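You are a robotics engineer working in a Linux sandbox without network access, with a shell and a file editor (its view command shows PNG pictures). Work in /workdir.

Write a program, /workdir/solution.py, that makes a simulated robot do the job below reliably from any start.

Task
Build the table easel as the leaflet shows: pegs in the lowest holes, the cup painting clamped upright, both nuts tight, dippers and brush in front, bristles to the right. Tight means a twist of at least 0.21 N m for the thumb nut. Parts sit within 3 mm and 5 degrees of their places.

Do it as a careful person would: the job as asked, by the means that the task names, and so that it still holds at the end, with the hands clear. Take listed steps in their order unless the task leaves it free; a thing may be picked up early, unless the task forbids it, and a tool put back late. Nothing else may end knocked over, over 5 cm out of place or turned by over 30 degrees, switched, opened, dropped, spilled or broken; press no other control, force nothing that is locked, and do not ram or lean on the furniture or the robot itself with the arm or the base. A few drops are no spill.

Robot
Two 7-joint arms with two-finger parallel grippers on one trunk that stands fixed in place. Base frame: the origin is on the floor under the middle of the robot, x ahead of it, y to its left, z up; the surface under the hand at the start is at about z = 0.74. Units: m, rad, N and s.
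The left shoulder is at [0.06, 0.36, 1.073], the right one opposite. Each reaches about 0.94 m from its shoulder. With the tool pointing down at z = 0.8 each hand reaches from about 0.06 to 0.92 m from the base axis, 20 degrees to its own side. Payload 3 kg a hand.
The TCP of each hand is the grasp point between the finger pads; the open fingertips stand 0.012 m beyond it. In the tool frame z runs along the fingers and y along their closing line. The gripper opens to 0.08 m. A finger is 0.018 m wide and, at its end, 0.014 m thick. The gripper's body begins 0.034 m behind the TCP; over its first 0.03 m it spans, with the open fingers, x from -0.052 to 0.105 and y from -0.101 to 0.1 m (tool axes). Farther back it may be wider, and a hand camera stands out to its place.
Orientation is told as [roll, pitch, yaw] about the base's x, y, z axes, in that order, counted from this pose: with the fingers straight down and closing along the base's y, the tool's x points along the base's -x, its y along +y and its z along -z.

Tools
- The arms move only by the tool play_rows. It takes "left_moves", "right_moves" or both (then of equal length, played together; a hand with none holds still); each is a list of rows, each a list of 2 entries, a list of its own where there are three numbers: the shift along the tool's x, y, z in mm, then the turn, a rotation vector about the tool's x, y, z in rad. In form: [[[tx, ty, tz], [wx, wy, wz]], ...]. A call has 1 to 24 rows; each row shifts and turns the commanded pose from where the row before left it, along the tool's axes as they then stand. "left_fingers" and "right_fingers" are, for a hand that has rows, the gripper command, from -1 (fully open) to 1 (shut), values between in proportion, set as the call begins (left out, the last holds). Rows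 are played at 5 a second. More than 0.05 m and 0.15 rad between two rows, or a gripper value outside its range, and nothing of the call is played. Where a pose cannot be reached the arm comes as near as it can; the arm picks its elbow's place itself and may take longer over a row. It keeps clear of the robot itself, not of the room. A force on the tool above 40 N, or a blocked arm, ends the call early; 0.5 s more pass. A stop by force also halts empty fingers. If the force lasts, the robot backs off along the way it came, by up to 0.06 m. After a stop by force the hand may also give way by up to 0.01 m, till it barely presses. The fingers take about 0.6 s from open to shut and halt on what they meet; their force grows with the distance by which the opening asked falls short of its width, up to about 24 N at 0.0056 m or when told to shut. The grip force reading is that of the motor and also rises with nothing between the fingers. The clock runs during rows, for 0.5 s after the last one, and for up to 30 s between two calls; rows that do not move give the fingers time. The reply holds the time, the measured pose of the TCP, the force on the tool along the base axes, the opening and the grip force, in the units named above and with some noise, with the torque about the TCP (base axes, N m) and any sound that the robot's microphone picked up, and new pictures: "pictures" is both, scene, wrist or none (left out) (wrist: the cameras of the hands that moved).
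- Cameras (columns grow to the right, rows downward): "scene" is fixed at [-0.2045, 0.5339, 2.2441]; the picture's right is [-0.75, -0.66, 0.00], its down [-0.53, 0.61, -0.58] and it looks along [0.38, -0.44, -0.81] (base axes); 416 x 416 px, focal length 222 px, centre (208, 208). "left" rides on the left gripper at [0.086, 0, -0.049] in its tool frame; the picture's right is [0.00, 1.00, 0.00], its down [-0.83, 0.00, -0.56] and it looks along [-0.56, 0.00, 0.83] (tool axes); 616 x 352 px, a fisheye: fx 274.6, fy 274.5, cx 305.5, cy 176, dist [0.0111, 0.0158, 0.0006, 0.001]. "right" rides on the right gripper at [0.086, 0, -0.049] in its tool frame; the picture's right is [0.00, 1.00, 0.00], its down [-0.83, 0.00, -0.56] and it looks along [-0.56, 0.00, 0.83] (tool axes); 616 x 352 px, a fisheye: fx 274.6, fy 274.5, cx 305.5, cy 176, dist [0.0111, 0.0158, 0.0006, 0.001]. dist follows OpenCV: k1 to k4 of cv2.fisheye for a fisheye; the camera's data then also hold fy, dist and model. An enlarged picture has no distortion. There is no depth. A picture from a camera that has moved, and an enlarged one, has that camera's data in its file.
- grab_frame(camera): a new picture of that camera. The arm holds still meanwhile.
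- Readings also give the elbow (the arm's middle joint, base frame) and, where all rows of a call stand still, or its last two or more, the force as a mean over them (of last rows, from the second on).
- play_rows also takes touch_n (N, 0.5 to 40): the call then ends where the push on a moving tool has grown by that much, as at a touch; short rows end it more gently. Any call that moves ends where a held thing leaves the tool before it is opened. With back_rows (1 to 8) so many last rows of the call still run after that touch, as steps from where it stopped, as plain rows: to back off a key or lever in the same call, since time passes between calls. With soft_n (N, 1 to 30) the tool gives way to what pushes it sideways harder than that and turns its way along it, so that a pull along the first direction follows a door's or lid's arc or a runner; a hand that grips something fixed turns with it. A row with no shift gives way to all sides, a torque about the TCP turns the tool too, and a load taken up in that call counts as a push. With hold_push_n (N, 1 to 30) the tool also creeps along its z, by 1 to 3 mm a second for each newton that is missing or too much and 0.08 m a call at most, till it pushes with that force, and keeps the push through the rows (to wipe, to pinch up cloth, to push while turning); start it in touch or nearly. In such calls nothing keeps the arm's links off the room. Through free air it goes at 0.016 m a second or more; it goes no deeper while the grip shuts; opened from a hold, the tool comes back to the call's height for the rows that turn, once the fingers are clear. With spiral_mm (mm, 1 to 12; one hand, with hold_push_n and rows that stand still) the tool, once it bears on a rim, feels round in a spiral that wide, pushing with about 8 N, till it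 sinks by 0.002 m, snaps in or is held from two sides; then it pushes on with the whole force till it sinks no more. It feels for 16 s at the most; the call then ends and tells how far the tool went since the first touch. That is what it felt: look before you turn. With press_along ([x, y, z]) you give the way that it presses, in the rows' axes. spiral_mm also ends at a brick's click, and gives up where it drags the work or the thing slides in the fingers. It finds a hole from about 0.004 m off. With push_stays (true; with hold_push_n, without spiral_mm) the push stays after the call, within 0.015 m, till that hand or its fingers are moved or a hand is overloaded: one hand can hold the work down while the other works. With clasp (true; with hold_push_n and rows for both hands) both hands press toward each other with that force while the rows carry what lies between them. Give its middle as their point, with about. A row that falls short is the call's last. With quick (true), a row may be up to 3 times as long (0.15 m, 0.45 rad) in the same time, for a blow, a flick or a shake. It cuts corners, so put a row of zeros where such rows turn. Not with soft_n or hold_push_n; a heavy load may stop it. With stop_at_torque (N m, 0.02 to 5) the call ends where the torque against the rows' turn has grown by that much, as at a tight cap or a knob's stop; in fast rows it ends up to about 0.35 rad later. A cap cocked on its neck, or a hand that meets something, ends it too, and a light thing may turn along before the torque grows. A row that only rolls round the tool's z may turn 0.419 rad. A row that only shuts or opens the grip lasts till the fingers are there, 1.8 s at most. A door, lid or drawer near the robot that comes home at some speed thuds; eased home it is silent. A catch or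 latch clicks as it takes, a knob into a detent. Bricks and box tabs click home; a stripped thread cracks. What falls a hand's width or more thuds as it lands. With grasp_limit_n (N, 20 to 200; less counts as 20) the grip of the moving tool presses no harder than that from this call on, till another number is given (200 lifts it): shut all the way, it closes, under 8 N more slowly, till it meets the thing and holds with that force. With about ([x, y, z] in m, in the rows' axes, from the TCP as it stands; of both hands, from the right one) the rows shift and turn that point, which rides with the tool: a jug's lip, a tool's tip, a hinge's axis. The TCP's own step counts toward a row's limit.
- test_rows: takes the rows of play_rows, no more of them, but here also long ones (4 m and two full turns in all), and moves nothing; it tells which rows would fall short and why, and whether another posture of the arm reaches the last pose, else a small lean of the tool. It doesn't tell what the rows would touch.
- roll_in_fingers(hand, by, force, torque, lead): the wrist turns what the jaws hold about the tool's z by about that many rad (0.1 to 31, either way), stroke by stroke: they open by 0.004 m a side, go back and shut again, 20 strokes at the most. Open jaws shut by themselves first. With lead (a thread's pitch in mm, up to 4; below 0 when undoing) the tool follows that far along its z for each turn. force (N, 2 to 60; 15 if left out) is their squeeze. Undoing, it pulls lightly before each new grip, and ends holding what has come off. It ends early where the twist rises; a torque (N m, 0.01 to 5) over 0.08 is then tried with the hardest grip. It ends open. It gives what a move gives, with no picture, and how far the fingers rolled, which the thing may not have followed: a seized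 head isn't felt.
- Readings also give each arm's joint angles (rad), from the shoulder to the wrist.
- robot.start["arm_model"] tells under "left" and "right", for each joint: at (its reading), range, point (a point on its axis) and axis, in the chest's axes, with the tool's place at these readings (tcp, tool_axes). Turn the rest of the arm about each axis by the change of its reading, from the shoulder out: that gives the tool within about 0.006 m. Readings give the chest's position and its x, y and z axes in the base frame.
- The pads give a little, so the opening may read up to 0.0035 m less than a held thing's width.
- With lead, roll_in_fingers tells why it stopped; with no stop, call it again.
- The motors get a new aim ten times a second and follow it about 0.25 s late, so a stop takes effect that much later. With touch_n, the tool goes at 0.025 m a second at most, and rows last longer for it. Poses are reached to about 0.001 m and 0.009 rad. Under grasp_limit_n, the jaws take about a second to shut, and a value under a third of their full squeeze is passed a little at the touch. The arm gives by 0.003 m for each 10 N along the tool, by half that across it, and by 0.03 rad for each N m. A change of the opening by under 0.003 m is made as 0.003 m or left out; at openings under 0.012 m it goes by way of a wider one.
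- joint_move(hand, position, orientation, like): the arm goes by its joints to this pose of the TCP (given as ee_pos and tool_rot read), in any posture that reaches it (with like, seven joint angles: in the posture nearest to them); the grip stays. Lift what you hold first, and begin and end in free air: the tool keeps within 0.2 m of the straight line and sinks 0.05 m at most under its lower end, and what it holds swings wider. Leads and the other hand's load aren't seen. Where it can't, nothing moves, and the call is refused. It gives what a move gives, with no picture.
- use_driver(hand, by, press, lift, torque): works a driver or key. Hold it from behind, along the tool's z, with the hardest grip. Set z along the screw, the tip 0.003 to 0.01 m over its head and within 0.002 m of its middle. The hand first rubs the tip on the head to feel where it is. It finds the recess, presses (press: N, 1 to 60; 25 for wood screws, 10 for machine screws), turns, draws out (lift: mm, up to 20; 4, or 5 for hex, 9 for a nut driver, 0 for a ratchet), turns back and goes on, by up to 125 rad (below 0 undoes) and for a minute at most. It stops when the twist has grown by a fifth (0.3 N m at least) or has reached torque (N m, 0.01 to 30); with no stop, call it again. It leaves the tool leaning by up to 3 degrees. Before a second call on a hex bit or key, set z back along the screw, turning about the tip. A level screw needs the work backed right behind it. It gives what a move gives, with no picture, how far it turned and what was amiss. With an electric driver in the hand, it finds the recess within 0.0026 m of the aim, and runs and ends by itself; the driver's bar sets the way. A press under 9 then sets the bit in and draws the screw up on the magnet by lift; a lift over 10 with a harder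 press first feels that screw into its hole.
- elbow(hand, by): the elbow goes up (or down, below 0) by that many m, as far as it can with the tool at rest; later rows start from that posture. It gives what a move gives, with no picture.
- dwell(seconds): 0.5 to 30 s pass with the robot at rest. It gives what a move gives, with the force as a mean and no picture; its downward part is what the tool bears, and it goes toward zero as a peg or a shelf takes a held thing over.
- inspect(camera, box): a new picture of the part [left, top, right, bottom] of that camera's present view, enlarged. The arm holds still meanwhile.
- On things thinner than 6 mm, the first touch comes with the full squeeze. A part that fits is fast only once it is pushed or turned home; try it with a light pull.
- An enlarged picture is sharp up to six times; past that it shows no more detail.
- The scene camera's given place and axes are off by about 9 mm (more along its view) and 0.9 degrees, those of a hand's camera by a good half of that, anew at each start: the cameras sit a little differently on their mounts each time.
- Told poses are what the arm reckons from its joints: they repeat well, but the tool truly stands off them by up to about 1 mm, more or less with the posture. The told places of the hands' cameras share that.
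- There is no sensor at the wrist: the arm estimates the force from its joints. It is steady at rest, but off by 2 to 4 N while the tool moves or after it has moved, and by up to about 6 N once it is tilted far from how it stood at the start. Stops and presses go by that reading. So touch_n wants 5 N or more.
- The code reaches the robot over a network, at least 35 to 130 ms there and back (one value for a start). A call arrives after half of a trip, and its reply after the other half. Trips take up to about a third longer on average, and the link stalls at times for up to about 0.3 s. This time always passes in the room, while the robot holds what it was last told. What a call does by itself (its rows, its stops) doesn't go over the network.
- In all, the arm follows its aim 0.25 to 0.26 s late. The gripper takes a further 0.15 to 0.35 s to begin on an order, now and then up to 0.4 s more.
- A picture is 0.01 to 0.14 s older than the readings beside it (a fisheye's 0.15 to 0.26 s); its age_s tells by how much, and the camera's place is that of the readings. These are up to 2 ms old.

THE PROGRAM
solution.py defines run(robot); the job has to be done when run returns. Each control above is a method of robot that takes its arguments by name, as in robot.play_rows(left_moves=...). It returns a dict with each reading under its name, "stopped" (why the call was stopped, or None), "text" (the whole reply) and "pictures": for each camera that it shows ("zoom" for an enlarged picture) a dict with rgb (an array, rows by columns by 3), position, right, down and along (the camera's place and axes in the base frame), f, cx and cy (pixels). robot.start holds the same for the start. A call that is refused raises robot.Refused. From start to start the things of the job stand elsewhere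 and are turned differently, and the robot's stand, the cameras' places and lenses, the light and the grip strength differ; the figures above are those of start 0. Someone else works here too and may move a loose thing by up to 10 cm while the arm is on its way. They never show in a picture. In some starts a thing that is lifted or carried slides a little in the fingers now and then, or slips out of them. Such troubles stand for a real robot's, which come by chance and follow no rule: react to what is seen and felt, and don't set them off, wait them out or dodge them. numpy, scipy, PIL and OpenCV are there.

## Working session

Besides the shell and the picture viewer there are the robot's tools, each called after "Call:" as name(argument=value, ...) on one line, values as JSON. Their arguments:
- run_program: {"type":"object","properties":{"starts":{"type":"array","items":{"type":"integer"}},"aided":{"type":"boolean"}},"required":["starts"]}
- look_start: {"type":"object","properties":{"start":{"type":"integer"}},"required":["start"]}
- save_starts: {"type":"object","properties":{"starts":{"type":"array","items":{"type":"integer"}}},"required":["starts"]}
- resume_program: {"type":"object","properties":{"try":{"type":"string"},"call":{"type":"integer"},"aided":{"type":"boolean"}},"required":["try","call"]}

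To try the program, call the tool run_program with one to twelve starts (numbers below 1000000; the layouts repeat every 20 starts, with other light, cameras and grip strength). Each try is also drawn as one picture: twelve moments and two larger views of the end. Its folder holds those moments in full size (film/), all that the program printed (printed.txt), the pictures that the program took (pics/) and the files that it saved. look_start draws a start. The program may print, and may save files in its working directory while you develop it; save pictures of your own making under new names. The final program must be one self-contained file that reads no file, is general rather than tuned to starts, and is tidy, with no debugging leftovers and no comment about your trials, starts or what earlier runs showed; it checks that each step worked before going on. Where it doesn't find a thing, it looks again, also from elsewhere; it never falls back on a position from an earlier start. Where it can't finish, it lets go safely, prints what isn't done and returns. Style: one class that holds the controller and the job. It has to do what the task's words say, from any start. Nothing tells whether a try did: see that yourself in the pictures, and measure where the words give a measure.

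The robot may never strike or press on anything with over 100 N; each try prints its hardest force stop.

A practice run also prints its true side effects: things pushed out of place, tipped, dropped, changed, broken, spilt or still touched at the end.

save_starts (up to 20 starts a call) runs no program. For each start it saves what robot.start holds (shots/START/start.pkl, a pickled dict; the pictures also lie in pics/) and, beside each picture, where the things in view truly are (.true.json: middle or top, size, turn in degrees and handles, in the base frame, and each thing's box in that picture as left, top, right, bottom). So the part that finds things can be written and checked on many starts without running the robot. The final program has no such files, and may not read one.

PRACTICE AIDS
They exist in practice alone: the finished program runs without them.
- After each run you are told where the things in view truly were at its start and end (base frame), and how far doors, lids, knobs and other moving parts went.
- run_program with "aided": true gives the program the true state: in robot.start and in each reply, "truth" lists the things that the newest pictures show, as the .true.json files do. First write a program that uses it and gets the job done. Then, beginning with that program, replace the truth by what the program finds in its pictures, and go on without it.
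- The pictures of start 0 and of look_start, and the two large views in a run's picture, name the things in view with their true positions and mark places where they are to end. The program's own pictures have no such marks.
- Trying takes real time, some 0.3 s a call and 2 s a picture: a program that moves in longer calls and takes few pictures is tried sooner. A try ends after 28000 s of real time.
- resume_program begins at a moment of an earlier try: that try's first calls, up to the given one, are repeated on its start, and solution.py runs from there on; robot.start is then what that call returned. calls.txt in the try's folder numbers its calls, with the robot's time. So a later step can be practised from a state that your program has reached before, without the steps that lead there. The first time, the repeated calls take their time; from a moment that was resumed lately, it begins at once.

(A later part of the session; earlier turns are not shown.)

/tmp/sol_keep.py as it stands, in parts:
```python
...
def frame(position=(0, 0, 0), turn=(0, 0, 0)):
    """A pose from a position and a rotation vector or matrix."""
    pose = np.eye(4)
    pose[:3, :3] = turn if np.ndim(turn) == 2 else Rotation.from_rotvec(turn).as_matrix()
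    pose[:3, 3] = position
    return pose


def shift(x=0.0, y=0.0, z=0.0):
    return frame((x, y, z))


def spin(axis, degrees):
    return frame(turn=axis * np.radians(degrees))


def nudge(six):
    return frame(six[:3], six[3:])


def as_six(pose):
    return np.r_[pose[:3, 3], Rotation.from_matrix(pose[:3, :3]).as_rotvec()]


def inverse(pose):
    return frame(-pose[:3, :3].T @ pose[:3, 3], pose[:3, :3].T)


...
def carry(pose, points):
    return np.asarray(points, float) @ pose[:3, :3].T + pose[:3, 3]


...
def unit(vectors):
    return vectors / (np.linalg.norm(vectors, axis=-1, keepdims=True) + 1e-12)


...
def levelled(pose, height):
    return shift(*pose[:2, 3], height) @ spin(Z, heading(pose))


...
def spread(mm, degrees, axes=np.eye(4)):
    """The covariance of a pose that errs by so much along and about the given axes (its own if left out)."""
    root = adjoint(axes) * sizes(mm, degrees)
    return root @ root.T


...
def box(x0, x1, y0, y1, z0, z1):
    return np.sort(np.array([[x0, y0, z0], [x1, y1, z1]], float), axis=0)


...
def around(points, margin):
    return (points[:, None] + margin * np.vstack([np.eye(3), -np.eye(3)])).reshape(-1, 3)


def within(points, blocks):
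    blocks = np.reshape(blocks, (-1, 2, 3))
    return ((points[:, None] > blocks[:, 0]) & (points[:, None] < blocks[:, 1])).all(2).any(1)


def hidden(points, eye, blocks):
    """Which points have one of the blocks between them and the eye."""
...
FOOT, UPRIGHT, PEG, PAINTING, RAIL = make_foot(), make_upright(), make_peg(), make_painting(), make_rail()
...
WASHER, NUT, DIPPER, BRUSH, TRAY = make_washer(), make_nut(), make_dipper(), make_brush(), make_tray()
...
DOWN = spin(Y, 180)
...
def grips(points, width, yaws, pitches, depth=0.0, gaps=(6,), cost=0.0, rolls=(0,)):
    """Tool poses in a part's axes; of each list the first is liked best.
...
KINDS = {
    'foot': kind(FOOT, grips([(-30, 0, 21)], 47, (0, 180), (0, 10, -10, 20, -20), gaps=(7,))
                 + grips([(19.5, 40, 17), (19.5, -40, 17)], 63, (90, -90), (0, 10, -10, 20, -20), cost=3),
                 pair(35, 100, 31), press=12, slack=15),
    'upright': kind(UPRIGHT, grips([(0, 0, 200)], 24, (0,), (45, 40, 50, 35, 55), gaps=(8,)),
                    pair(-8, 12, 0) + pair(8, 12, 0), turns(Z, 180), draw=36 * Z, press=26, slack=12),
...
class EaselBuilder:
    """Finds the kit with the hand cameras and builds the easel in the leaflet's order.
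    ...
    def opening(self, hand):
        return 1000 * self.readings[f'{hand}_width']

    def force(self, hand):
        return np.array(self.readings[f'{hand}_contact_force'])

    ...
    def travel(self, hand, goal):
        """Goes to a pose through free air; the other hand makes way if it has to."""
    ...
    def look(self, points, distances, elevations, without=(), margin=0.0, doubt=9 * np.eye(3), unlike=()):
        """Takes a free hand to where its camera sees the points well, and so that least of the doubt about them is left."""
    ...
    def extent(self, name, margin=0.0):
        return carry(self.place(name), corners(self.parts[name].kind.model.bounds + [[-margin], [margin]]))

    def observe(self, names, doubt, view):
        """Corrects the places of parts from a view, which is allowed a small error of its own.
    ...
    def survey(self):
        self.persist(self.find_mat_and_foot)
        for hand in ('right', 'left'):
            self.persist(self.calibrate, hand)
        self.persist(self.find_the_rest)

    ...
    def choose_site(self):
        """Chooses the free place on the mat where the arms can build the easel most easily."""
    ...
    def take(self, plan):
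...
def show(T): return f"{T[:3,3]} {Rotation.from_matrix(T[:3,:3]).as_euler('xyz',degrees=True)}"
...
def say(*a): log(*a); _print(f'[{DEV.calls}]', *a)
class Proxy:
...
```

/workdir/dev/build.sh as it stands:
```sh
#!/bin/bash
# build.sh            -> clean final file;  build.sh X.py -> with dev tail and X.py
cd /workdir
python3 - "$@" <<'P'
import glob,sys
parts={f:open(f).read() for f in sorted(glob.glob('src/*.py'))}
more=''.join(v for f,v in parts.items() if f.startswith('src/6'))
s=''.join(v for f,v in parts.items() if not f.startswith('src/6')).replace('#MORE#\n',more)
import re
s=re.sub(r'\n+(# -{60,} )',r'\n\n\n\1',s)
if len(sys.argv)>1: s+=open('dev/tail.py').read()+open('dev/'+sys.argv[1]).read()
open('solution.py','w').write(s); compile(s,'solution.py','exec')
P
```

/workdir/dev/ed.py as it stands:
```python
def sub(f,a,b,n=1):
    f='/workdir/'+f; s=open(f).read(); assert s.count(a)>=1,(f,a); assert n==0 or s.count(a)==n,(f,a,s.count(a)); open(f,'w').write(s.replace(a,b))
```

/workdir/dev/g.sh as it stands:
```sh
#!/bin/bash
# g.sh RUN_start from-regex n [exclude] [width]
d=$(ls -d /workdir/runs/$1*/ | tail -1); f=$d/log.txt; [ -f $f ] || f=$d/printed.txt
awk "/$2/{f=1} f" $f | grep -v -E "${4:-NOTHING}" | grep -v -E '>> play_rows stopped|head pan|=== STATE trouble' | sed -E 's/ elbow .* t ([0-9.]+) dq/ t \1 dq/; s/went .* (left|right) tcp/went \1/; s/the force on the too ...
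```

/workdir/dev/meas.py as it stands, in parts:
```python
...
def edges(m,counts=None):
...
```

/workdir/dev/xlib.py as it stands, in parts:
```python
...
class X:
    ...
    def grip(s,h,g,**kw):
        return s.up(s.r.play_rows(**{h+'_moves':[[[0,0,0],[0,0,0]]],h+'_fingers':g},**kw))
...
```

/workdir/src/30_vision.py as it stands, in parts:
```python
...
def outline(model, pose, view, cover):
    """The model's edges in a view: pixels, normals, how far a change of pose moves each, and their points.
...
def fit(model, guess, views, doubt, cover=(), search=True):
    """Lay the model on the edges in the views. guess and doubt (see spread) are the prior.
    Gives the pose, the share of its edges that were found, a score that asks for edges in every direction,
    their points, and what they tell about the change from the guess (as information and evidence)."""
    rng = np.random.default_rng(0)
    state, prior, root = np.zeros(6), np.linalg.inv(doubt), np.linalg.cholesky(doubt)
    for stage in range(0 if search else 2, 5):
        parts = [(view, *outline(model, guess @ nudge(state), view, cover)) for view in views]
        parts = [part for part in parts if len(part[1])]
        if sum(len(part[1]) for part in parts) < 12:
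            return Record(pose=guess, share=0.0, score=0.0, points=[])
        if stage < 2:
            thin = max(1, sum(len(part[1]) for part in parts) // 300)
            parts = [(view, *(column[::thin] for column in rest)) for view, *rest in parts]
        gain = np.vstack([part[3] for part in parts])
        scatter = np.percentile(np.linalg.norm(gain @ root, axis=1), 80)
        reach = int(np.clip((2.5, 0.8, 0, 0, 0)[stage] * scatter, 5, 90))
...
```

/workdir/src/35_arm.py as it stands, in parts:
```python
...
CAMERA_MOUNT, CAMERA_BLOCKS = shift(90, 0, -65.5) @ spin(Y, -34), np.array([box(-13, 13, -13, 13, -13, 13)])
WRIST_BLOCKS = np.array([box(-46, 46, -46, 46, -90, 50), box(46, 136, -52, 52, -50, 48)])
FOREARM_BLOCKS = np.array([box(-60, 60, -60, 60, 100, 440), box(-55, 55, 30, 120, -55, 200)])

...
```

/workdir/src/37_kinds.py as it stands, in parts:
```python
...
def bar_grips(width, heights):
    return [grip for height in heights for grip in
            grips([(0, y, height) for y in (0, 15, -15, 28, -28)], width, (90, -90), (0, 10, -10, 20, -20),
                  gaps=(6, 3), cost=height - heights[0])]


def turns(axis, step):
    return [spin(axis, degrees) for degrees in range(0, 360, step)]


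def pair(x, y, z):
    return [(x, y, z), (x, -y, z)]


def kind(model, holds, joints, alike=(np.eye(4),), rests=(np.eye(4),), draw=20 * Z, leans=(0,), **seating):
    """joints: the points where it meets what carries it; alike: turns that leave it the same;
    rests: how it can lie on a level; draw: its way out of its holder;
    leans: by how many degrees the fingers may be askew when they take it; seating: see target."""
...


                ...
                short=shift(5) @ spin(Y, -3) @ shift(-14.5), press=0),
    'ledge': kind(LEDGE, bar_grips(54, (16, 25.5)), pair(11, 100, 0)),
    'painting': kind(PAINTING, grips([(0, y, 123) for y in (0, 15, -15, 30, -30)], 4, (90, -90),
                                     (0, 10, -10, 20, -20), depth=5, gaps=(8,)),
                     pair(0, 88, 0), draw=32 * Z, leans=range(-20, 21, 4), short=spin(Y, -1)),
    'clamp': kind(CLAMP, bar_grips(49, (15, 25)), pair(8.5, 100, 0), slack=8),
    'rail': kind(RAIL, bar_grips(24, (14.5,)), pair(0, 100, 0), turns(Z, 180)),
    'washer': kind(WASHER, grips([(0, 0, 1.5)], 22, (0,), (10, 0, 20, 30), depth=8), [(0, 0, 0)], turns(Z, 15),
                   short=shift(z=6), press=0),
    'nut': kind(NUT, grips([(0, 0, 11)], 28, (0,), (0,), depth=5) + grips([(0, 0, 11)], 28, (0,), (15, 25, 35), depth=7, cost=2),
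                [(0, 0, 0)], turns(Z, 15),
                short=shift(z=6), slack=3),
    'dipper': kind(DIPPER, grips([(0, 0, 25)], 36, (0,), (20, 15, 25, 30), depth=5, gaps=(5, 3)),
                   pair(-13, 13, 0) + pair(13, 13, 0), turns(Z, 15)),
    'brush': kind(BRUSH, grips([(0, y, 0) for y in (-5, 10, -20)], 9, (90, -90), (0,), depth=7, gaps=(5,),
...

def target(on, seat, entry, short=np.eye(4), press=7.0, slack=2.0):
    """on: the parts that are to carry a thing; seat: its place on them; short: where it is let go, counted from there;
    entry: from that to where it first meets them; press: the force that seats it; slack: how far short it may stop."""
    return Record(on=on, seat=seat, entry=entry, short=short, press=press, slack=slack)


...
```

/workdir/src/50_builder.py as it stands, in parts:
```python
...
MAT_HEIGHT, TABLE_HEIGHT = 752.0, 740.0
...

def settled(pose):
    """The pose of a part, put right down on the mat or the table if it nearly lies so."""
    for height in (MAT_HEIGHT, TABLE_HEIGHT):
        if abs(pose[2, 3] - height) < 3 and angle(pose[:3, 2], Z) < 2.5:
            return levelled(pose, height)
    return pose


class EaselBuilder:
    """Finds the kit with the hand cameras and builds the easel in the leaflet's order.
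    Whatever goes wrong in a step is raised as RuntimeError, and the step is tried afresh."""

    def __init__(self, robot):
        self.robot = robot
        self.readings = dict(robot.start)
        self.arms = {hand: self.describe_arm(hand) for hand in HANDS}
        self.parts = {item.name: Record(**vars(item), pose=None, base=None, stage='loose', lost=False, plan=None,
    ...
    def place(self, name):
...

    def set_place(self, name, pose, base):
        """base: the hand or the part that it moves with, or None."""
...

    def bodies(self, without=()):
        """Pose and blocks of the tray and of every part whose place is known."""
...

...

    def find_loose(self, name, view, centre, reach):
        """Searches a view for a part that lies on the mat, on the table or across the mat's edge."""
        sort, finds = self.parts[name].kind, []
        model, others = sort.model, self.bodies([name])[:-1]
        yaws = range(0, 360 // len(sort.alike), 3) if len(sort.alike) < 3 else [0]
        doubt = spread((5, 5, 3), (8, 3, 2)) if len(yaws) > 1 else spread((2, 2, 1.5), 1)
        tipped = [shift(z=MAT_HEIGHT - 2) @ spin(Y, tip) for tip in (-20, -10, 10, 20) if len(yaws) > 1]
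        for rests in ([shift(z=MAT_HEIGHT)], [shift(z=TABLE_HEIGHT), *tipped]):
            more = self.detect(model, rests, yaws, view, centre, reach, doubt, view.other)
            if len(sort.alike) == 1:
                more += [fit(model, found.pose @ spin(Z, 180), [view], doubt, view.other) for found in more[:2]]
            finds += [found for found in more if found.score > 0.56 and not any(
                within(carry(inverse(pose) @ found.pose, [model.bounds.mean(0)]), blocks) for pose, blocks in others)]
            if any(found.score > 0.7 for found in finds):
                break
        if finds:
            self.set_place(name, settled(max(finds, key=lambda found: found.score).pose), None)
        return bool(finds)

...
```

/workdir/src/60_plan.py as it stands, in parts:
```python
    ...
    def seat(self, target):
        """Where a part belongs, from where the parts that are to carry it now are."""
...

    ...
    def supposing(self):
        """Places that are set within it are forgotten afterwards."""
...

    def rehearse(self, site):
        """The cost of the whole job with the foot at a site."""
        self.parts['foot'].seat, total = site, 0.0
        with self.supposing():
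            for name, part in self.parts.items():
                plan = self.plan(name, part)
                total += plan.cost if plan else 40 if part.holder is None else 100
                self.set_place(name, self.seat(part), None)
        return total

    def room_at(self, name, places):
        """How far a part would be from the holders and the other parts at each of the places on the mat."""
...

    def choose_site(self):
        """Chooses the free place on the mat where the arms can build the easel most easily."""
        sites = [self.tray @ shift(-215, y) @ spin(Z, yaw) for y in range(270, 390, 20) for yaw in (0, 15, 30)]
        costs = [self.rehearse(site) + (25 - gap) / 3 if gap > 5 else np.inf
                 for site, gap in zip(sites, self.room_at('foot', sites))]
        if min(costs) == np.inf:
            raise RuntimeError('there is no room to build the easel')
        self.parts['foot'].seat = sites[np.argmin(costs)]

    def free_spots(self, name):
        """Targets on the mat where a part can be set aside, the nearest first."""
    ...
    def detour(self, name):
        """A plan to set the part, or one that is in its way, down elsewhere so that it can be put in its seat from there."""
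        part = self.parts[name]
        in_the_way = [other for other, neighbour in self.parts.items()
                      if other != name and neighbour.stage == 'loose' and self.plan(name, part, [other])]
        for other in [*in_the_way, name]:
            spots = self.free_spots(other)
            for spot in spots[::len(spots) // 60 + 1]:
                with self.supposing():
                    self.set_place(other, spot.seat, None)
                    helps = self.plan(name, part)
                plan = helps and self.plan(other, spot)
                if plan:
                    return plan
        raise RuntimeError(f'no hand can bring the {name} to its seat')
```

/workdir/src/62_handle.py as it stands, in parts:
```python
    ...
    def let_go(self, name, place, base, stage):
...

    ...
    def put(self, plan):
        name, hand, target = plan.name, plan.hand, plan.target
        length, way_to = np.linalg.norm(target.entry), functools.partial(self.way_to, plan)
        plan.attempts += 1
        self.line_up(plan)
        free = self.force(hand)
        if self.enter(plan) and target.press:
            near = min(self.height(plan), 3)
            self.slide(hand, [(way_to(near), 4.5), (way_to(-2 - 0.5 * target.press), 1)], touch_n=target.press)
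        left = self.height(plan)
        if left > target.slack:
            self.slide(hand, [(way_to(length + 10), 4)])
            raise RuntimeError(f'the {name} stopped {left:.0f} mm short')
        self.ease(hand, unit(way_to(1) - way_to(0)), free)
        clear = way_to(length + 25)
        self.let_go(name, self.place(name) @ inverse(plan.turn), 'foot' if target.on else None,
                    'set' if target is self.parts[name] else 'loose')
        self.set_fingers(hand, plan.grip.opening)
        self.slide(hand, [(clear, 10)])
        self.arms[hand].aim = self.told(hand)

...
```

```bash
cd /workdir; cat > /tmp/e.py <<'EOF'
exec(open('/workdir/dev/ed.py').read())
V='src/30_vision.py';B='src/50_builder.py';P='src/60_plan.py';H='src/62_handle.py';S='src/64_steps.py';K='src/37_kinds.py';A='src/35_arm.py'
sub(V,'''        parts = [(view, *outline(model, guess @ nudge(state), view, cover)) for view in views]
''','''        pose = guess @ nudge(state)
        screens = [(pose @ inverse(guess) @ place, blocks) for place, blocks in cover]
        parts = [(view, *outline(model, pose, view, screens)) for view in views]
''')
sub(A,"WRIST_BLOCKS = np.array([box(-46, 46, -46, 46, -90, 50), box(46, 136, -52, 52, -50, 48)])","WRIST_BLOCKS = np.array([box(-48, 48, -48, 48, -90, 54), box(46, 140, -56, 56, -54, 54)])")
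sub(A,"FOREARM_BLOCKS = np.array([box(-60, 60, -60, 60, 100, 440), box(-55, 55, 30, 120, -55, 200)])","FOREARM_BLOCKS = np.array([box(-70, 70, -70, 70, 100, 440), box(-66, 66, 25, 142, -66, 210)])")
s=open('/workdir/'+B).read();i=s.index("def settled(pose):");j=s.index("class EaselBuilder")
open('/workdir/'+B,'w').write(s[:i]+s[j:])
sub(B,'''            finds += [found for found in more if found.score > 0.56 and not any(
                within(carry(inverse(pose) @ found.pose, [model.bounds.mean(0)]), blocks) for pose, blocks in others)]
''','''            finds += [found for found in more if found.score > 0.56 and not self.taken(name, found.pose, view)]
''')
sub(B,'''        sort, finds = self.parts[name].kind, []
        model, others = sort.model, self.bodies([name])[:-1]
''','''        sort, model, finds = self.parts[name].kind, self.parts[name].kind.model, []
''')
sub(B,"settled(max(finds, key=lambda found: found.score).pose)","self.settled(model, max(finds, key=lambda found: found.score).pose)")
sub(B,'''    def find_loose(self''','''    def taken(self, name, place, view):
        """Whether another part is known to be where the view seems to show this one."""
        eye, middle = view.camera[:3, 3], carry(place, [self.parts[name].kind.model.bounds.mean(0)])
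        others = self.bodies([other for other, part in self.parts.items() if name in (other, part.base)])[:-1]
        return any(hidden(carry(inverse(pose), middle + 15 * unit(middle - eye)), carry(inverse(pose), eye), blocks)[0]
                   for pose, blocks in others)

    def settled(self, model, place):
        """A part lies level unless it is tipped over the edge of the mat."""
        on_tray, over_mat = inverse(self.tray) @ place, TRAY.blocks[0] + [[0, 0, -300], [0, 0, 300]]
        if within(carry(on_tray, around(model.bounds.mean(0)[None], 6)), over_mat).all():
            return levelled(place, MAT_HEIGHT)
        return place if within(carry(on_tray, model.edges[:, 0]), over_mat).any() else levelled(place, TABLE_HEIGHT)

    def find_loose(self''')
sub(H,'''        self.let_go(name, self.place(name) @ inverse(plan.turn), 'foot' if target.on else None,
                    'set' if target is self.parts[name] else 'loose')
''','''        stage = 'set' if target is self.parts[name] else 'loose'
        if target.on:
            self.let_go(name, self.place(name) @ inverse(plan.turn), 'foot', stage)
        else:
            self.let_go(name, target.seat, None, stage)
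''')
sub(K,"press=7.0, slack=2.0","press=7.0, slack=3.0")
sub(K,"pair(11, 100, 0)),","pair(11, 100, 0), slack=6),")
sub(K,"short=spin(Y, -1)),","short=spin(Y, -1), slack=6),")
sub(K,"kind(RAIL, bar_grips(24, (14.5,)), pair(0, 100, 0), turns(Z, 180)),","kind(RAIL, bar_grips(24, (14.5, 18)), pair(0, 100, 0), turns(Z, 180), slack=6),")
sub(K,"short=shift(z=6), press=0),","short=shift(z=6), press=0, slack=5),")
sub(K,"                short=shift(z=6), slack=3),","                short=shift(z=6)),")
sub(K,"pair(13, 13, 0), turns(Z, 15)),","pair(13, 13, 0), turns(Z, 15), slack=5),")
sub(P,'''    def rehearse(self, site):
        """The cost of the whole job with the foot at a site."""
        self.parts['foot'].seat, total = site, 0.0
        with self.supposing():
            for name, part in self.parts.items():
                plan = self.plan(name, part)
                total += plan.cost if plan else 40 if part.holder is None else 100
                self.set_place(name, self.seat(part), None)
        return total
''','''    def rehearse(self):
        """The cost of the rest of the job."""
        total = 0.0
        with self.supposing():
            for name, part in self.parts.items():
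                if part.stage != 'done':
                    plan = self.plan(name, part)
                    total += plan.cost if plan else 40 if part.holder is None else 100
                    self.set_place(name, self.seat(part), None)
        return total
''')
sub(P,'''        costs = [self.rehearse(site) + (25 - gap) / 3 if gap > 5 else np.inf
                 for site, gap in zip(sites, self.room_at('foot', sites))]
''','''        costs = []
        for site, gap in zip(sites, self.room_at('foot', sites)):
            self.parts['foot'].seat = site
            costs.append(self.rehearse() + (25 - gap) / 3 if gap > 5 else np.inf)
''')
s=open('/workdir/'+P).read();i=s.index("        for other in [*in_the_way, name]:")
open('/workdir/'+P,'w').write(s[:i]+'''        for other in [*in_the_way, name]:
            spots, plans = self.free_spots(other), []
            for spot in spots[::len(spots) // 60 + 1]:
                plan = len(plans) < 12 and self.plan(other, spot)
                if plan:
                    with self.supposing():
                        self.set_place(other, spot.seat, None)
                        if self.plan(name, part):
                            plans.append((plan.cost + self.rehearse(), plan))
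            if plans:
                return min(plans, key=lambda item: item[0])[1]
        part.lost = True
        raise RuntimeError(f'no hand can bring the {name} to its seat')
''')
EOF
python3 /tmp/e.py && dev/build.sh x.py; cat /tmp/t1.py; grep -H "TAKE painting" runs/04*/log.txt runs/039*/printed.txt | sed -E 's/.*start([0-9]+).*\] \[ *([-0-9.]+) +([-0-9.]+) +([-0-9.]+) *\] op.*/\1 \2 \3 \4/'
```

```text
import sys
exec(open('/workdir/dev/fake.py').read())
for s in eval(sys.argv[1]):
    b=fake(s);t=time.time();b.choose_site();site=b.parts['foot'].seat;t=time.time()-t
    out=dry(b,site)
    print(s,show(inverse(b.tray)@site),'t%.0f'%t,' '.join(f"{p.hand[0]}{p.cost:.0f}" if p else 'NONE' for p in out.values()),flush=True)
42 -16. 10. 90.
44 8. 20. -92.06
46 -8. 10. 86.33
47 -20. 10. 89.99
48 16. 10. -89.86
50 4. 10. -94.39
51 16. 10. -89.76
52 8. 20. -92.91
54 20. 10. -87.09
55 8. 20. -92.79
57 16. 10. -90.34
58 -4. -0. 87.19
36 -4. 10. 85.1
5 16. 10. -87.62
9 12. 20. -90.01
```

```bash
cd /workdir; (python3 /tmp/t1.py 'range(0,10)' > /tmp/o1 2>&1 &  sleep 3; python3 /tmp/t1.py 'range(10,20)' > /tmp/o2 2>&1; wait); cat /tmp/o1 /tmp/o2; dev/g.sh 040_start42 'TAKE painting' 24 'went|STOP|obs' 150;  dev/g.sh 040_start47 'TAKE painting' 20 'went|STOP|obs' 150; grep STATE runs/040_start54/log.txt | head -8
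```

```text
0 [-215.  290.    0.] [ 0.  0. 30.] t19 l0 l10 l2 r14 r13 l9 r16 l3 l2 r4 r10 r2 r4 r2 r0 l10
1 [-215.  310.    0.] [ 0.  0. 30.] t22 r1 l9 l2 r15 r14 l12 r9 l3 l6 r2 r2 r2 r2 r0 r0 r14
2 [-215.  310.    0.] [ 0.  0. 30.] t13 r4 l10 l3 r15 r20 r22 r13 l6 l5 r1 r0 r1 r0 r1 r0 r14
3 [-215.  310.    0.] [ 0.  0. 30.] t22 r1 l10 l2 r15 r14 l10 r13 l3 l3 r2 r2 r2 r2 r0 r2 r13
4 [-215.  290.    0.] [ 0.  0. 30.] t22 l0 l10 l2 r15 r14 l9 r10 l3 l2 r2 r2 r2 r2 r2 r2 l12
5 [-215.  290.    0.] [ 0.  0. 30.] t17 l1 l10 l2 r17 r13 l9 r16 l3 l3 r4 r8 r2 r4 r1 r0 l10
6 [-215.  310.    0.] [ 0.  0. 30.] t19 r2 l10 l2 r15 r14 l10 r8 l2 l4 r1 r1 r0 r1 r2 r0 r15
7 [-215.  310.    0.] [ 0.  0. 15.] t17 r0 l8 l1 r15 r14 l10 r14 l3 l3 r1 r4 r1 r3 r0 r0 r13
8 [-215.  290.    0.] [ 0.  0. 30.] t11 l1 l10 l2 r15 r14 l9 r13 l3 l2 r2 r2 r2 r2 r1 r0 r13
9 [-215.  290.    0.] [ 0.  0. 30.] t11 l1 l10 l2 r15 NONE l9 r15 l3 l2 r4 r10 r2 r5 r1 r0 l10
10 [-215.  290.    0.] [ 0.  0. 30.] t9 r0 l10 l2 r17 r14 l9 r8 l3 l6 r1 r2 r1 r2 r2 r0 l11
11 [-215.  290.    0.] [ 0.  0. 30.] t18 r5 l10 l2 r15 r13 NONE r13 l3 l2 r2 r2 r2 r2 r1 r0 r13
12 [-215.  290.    0.] [ 0.  0. 30.] t18 l1 l9 l2 r19 r14 l11 r12 l2 l5 r3 r9 r2 r4 r2 r0 l10
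13 [-215.  310.    0.] [ 0.  0. 15.] t14 l6 l8 l1 r15 r14 NONE r12 l3 l2 r0 r4 r0 r2 r2 r0 r13
14 [-215.  290.    0.] [ 0.  0. 30.] t14 l1 l10 l2 r14 r13 l9 r20 l1 l7 r5 r9 r2 r3 r0 r0 l11
15 [-215.  290.    0.] [ 0.  0. 30.] t14 l1 l10 l2 r15 r14 l9 r10 l1 l3 r2 r3 r2 r2 r2 r0 l11
16 [-215.  370.    0.] [0. 0. 0.] t30 r0 l5 l1 r15 r14 l11 r6 l4 l9 r0 r2 r0 r2 r2 r2 r14
17 [-215.  310.    0.] [ 0.  0. 15.] t19 r0 l8 l1 r15 r14 l10 r13 l4 l4 r0 r3 r0 r2 r2 r0 r13
18 [-215.  290.    0.] [ 0.  0. 30.] t16 r0 l10 l2 r15 r14 l9 r7 l1 l2 r1 r2 r0 r2 r2 r0 l10
19 [-215.  290.    0.] [ 0.  0. 30.] t8 r1 l10 l2 r16 r14 l9 r11 l6 l5 r2 r3 r2 r2 r2 r0 l13
[240] TAKE painting right 13.1 [ 895.66 -354.19 879.73] [-16. 10. 90.] opening 20
[243] fit v47 PAINTING share 0.88 score 0.86 n 243 change [ 0.11 -0.71 -0.97 -0.12 0.03 0.06]
[244] play right {'right_fingers': 0.5} to [ 887.42 -349.4 907.97] err [-0.32 -0.3 -0.57] [-1.42 4.11 -1.54] F [ 0.1 -1.8 -0.3] w 19.6
[245] play right {'touch_n': 7} to [ 895.71 -354.47 879.58] err [-0.81 -0.63 0.12] [-1.42 4.11 -1.54] F [-1.5 -1.9 2.2] w 19.6
[246] fingers right 0 6.1000000000000005 38.8 F [-4.9 -1.9 2.4]
[247] play right {} to [ 895.71 -354.47 911.58] err [-0.91 -0.13 0.32] [-4.78 3.69 0.64] F [-2.7 -0.1 -1.4] w 3.1
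[247] PUT painting
[251] play right {} to [692.09 -41.82 967.82] err [0.11 0.62 1.58] [2.34 1.01 1.33] F [-2. -0.3 4.6] w 2.7
[252] fit v48 PAINTING share 0.95 score 0.73 n 173 change [-2.07 7.39 -7.53 3.41 1.51 -0.28]
[252] fit v48 LEDGE share 0.86 score 0.84 n 266 change [ 0.42 -0.77 0.09 -0.29 -0.38 -0.33]
[252] gap [1.06 3.62 2.79] off [-2.17 9.42 24.95]
[255] fit v49 PAINTING share 0.80 score 0.78 n 188 change [-3.6 -7.59 -7.62 -3.91 1.73 -0.6 ]
[255] fit v49 LEDGE share 0.63 score 0.61 n 438 change [ 0.68 -0.91 -1.28 -0.03 -0.68 -0.61]
[255] gap [0.3 0.32 0.46] off [-2.34 1.28 17. ]
[255] INHAND painting [-4.01 -0.47 11.48 -0.86 0.55 -0.13]
[256] play right {} to [691.14 -44.46 978.17] err [ 0.76 -0.14 -1.57] [-5.77 -2.98 -0.49] F [-1.2 -0.3 -1.4] w 2.7
[257] slide right {} by [ 0.37 0.02 -2.38] left [ 0.37 -0.28 -0.78] F [-1. -0.5 -1.4] w 2.7
[258] slide right {'touch_n': 6} by [ 0.91 -0.13 -9.76] left [-0.19 0.47 0.54] F [-1. -1.3 -1.3] w 2.7
[259] slide right {'touch_n': 7.0} by [ 0.91 0.79 -17.93] left [-0.09 -0.51 -4.83] F [-1. -1.3 -0.2] w 2.7
[260] fingers right 20 19.599999999999998 0.1 F [-0.9 -1.2 -1. ]
[261] slide right {} by [-3.01 -1.21 43.58] left [ 0.49 0.99 -0.02] F [-1.4 -0.4 -0.3] w 19.6
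[261] gap [3.97 2.84 2.61] off [ 0. -0. 0.]
[265] fingers right 80.0 79.60000000000001 0.1 F [ 0.9 -0.7 -1.6]
[266] fit v50 PAINTING share 0.89 score 0.81 n 280 change [ 1.44 4.96 -2.32 0.28 -3. 0.07]
[203] TAKE painting right 13.8 [ 893.78 -289.95 879.63] [-20. 10. 89.99] opening 20
[205] fit v42 PAINTING share 0.89 score 0.88 n 252 change [-0.27 2.17 -0.72 0.02 0. 0.01]
[206] play right {'right_fingers': 0.5} to [ 883.14 -283.23 907.26] err [-0.24 0.53 0.54] [-1.82 0.15 0.88] F [2.2 1. 0.3] w 19.9
[207] play right {'touch_n': 7} to [ 893.42 -288.16 879.51] err [-0.32 0.56 0.99] [-1.82 0.15 0.88] F [2.1 0. 0.7] w 19.9
[208] fingers right 0 7.4 23.9 F [0. 0. 1.5]
[209] play right {} to [ 893.42 -288.16 911.51] err [-0.42 0.76 0.89] [-1.82 0.15 0.88] F [ 2.8 0. -0.4] w 3.1
[209] PUT painting
[213] play right {} to [691.98 25.22 968.67] err [-0.18 0.38 0.53] [-1.92 0.3 0.74] F [ 0.6 0.7 -0.8] w 3.1
[214] fit v43 PAINTING share 0.93 score 0.84 n 68 change [ 0.43 2.83 -2.91 1.78 0.04 0.05]
[214] fit v43 LEDGE share 0.86 score 0.86 n 245 change [ 0.84 1.17 -0.91 -0.04 0.34 -0.13]
[214] gap [1.13 3.08 2.91] off [-1.11 1.78 26.91]
[216] fingers left 80.0 80.0 0.2 F [ 1. -0.6 0.8]
[217] fit v44 PAINTING share 0.86 score 0.81 n 191 change [-0.32 -3.07 -3.54 -1.32 -0.33 0.04]
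[217] fit v44 LEDGE share 0.83 score 0.82 n 374 change [ 0.52 -2.16 0.85 -0.44 -1.03 -0.35]
[217] gap [0.66 0.65 0.75] off [-1.34 -0.17 22.09]
[220] fit v45 PAINTING share 0.75 score 0.72 n 113 change [-0.28 -0. 1.19 -0.68 -0.07 -0.58]
[220] fit v45 LEDGE share 0.82 score 0.81 n 383 change [-1.16 -0.48 -0.38 -0.3 0.2 -0.29]
[220] gap [0.25 0.38 0.4 ] off [-1.12 -1.06 22.36]
[220] INHAND painting [ 0.12 -0.17 6.01 0.01 0.17 -0.07]
[221] play right {} to [690.54 26.81 972.56] err [0.36 0.39 0.54] [-3.57 2.38 -2.96] F [ 1.4 -0.5 -1.4] w 3.1
[34] === STATE survey robot time 58.7 real 190
[51] === STATE foot robot time 106.0 real 233
[81] === STATE right upright robot time 158.2 real 317
[108] === STATE left upright robot time 208.9 real 391
[141] === STATE right peg robot time 260.3 real 457
[176] === STATE left peg robot time 318.9 real 531
[204] === STATE ledge robot time 376.4 real 615
[230] === STATE trouble robot time 423.7 real 703
```

```bash
cd /workdir; cat > dev/p1.py <<'EOF'
def run(robot):
    b = EaselBuilder(Proxy(robot)); b.survey(); b.choose_site()
    z = (112, 118, 106)[int(np.asarray(robot.start['pictures']['left']['rgb'], np.int64).sum()) % 3]
    KINDS['painting'].grips = grips([(0, y, z) for y in (0, 15, -15, 30, -30)], 4, (90, -90), (0, 10, -10, 20, -20), depth=2, gaps=(12,))
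    with b.supposing():
        for n, p in b.parts.items():
            plan = b.plan(n, p)
            if n == 'painting': break
            b.set_place(n, b.seat(p), None)
    say('variant', z, os.getcwd(), plan and (plan.cost, show(plan.tool @ DOWN)))
    plan.grip.width = 7
    _sf = b.set_fingers
    def sf(h, o): _sf(h, o); say('fingers', o, b.opening(h), b.readings[h + '_grasp_force'], b.force(h))
    b.set_fingers = sf
    b.check_grip = lambda h: None
    b.take(plan); say('lifted', b.opening('right'), b.force('right'))
    before = b.parts['painting'].pose.copy()
    b.travel('right', frame((680, -60, 1000)) @ frame(turn=(b.tray @ plan.grip.pose)[:3, :3]))
    d = spread((3, 1, 6), (0.3, 4, 0.4), inverse(before)); views = []
    for k in range(2):
        views.append(b.look(b.extent('painting'), (320,), (15, 30, 45), ['painting'], 30, unlike=views))
        seen, d = b.observe(['painting'], d, views[-1])
        say(seen, 'slid', as_six(b.parts['painting'].pose @ inverse(before)) * [1, 1, 1, 57.3, 57.3, 57.3], b.opening('right'))
EOF
dev/build.sh p1.py
```

```text
(no output)
```

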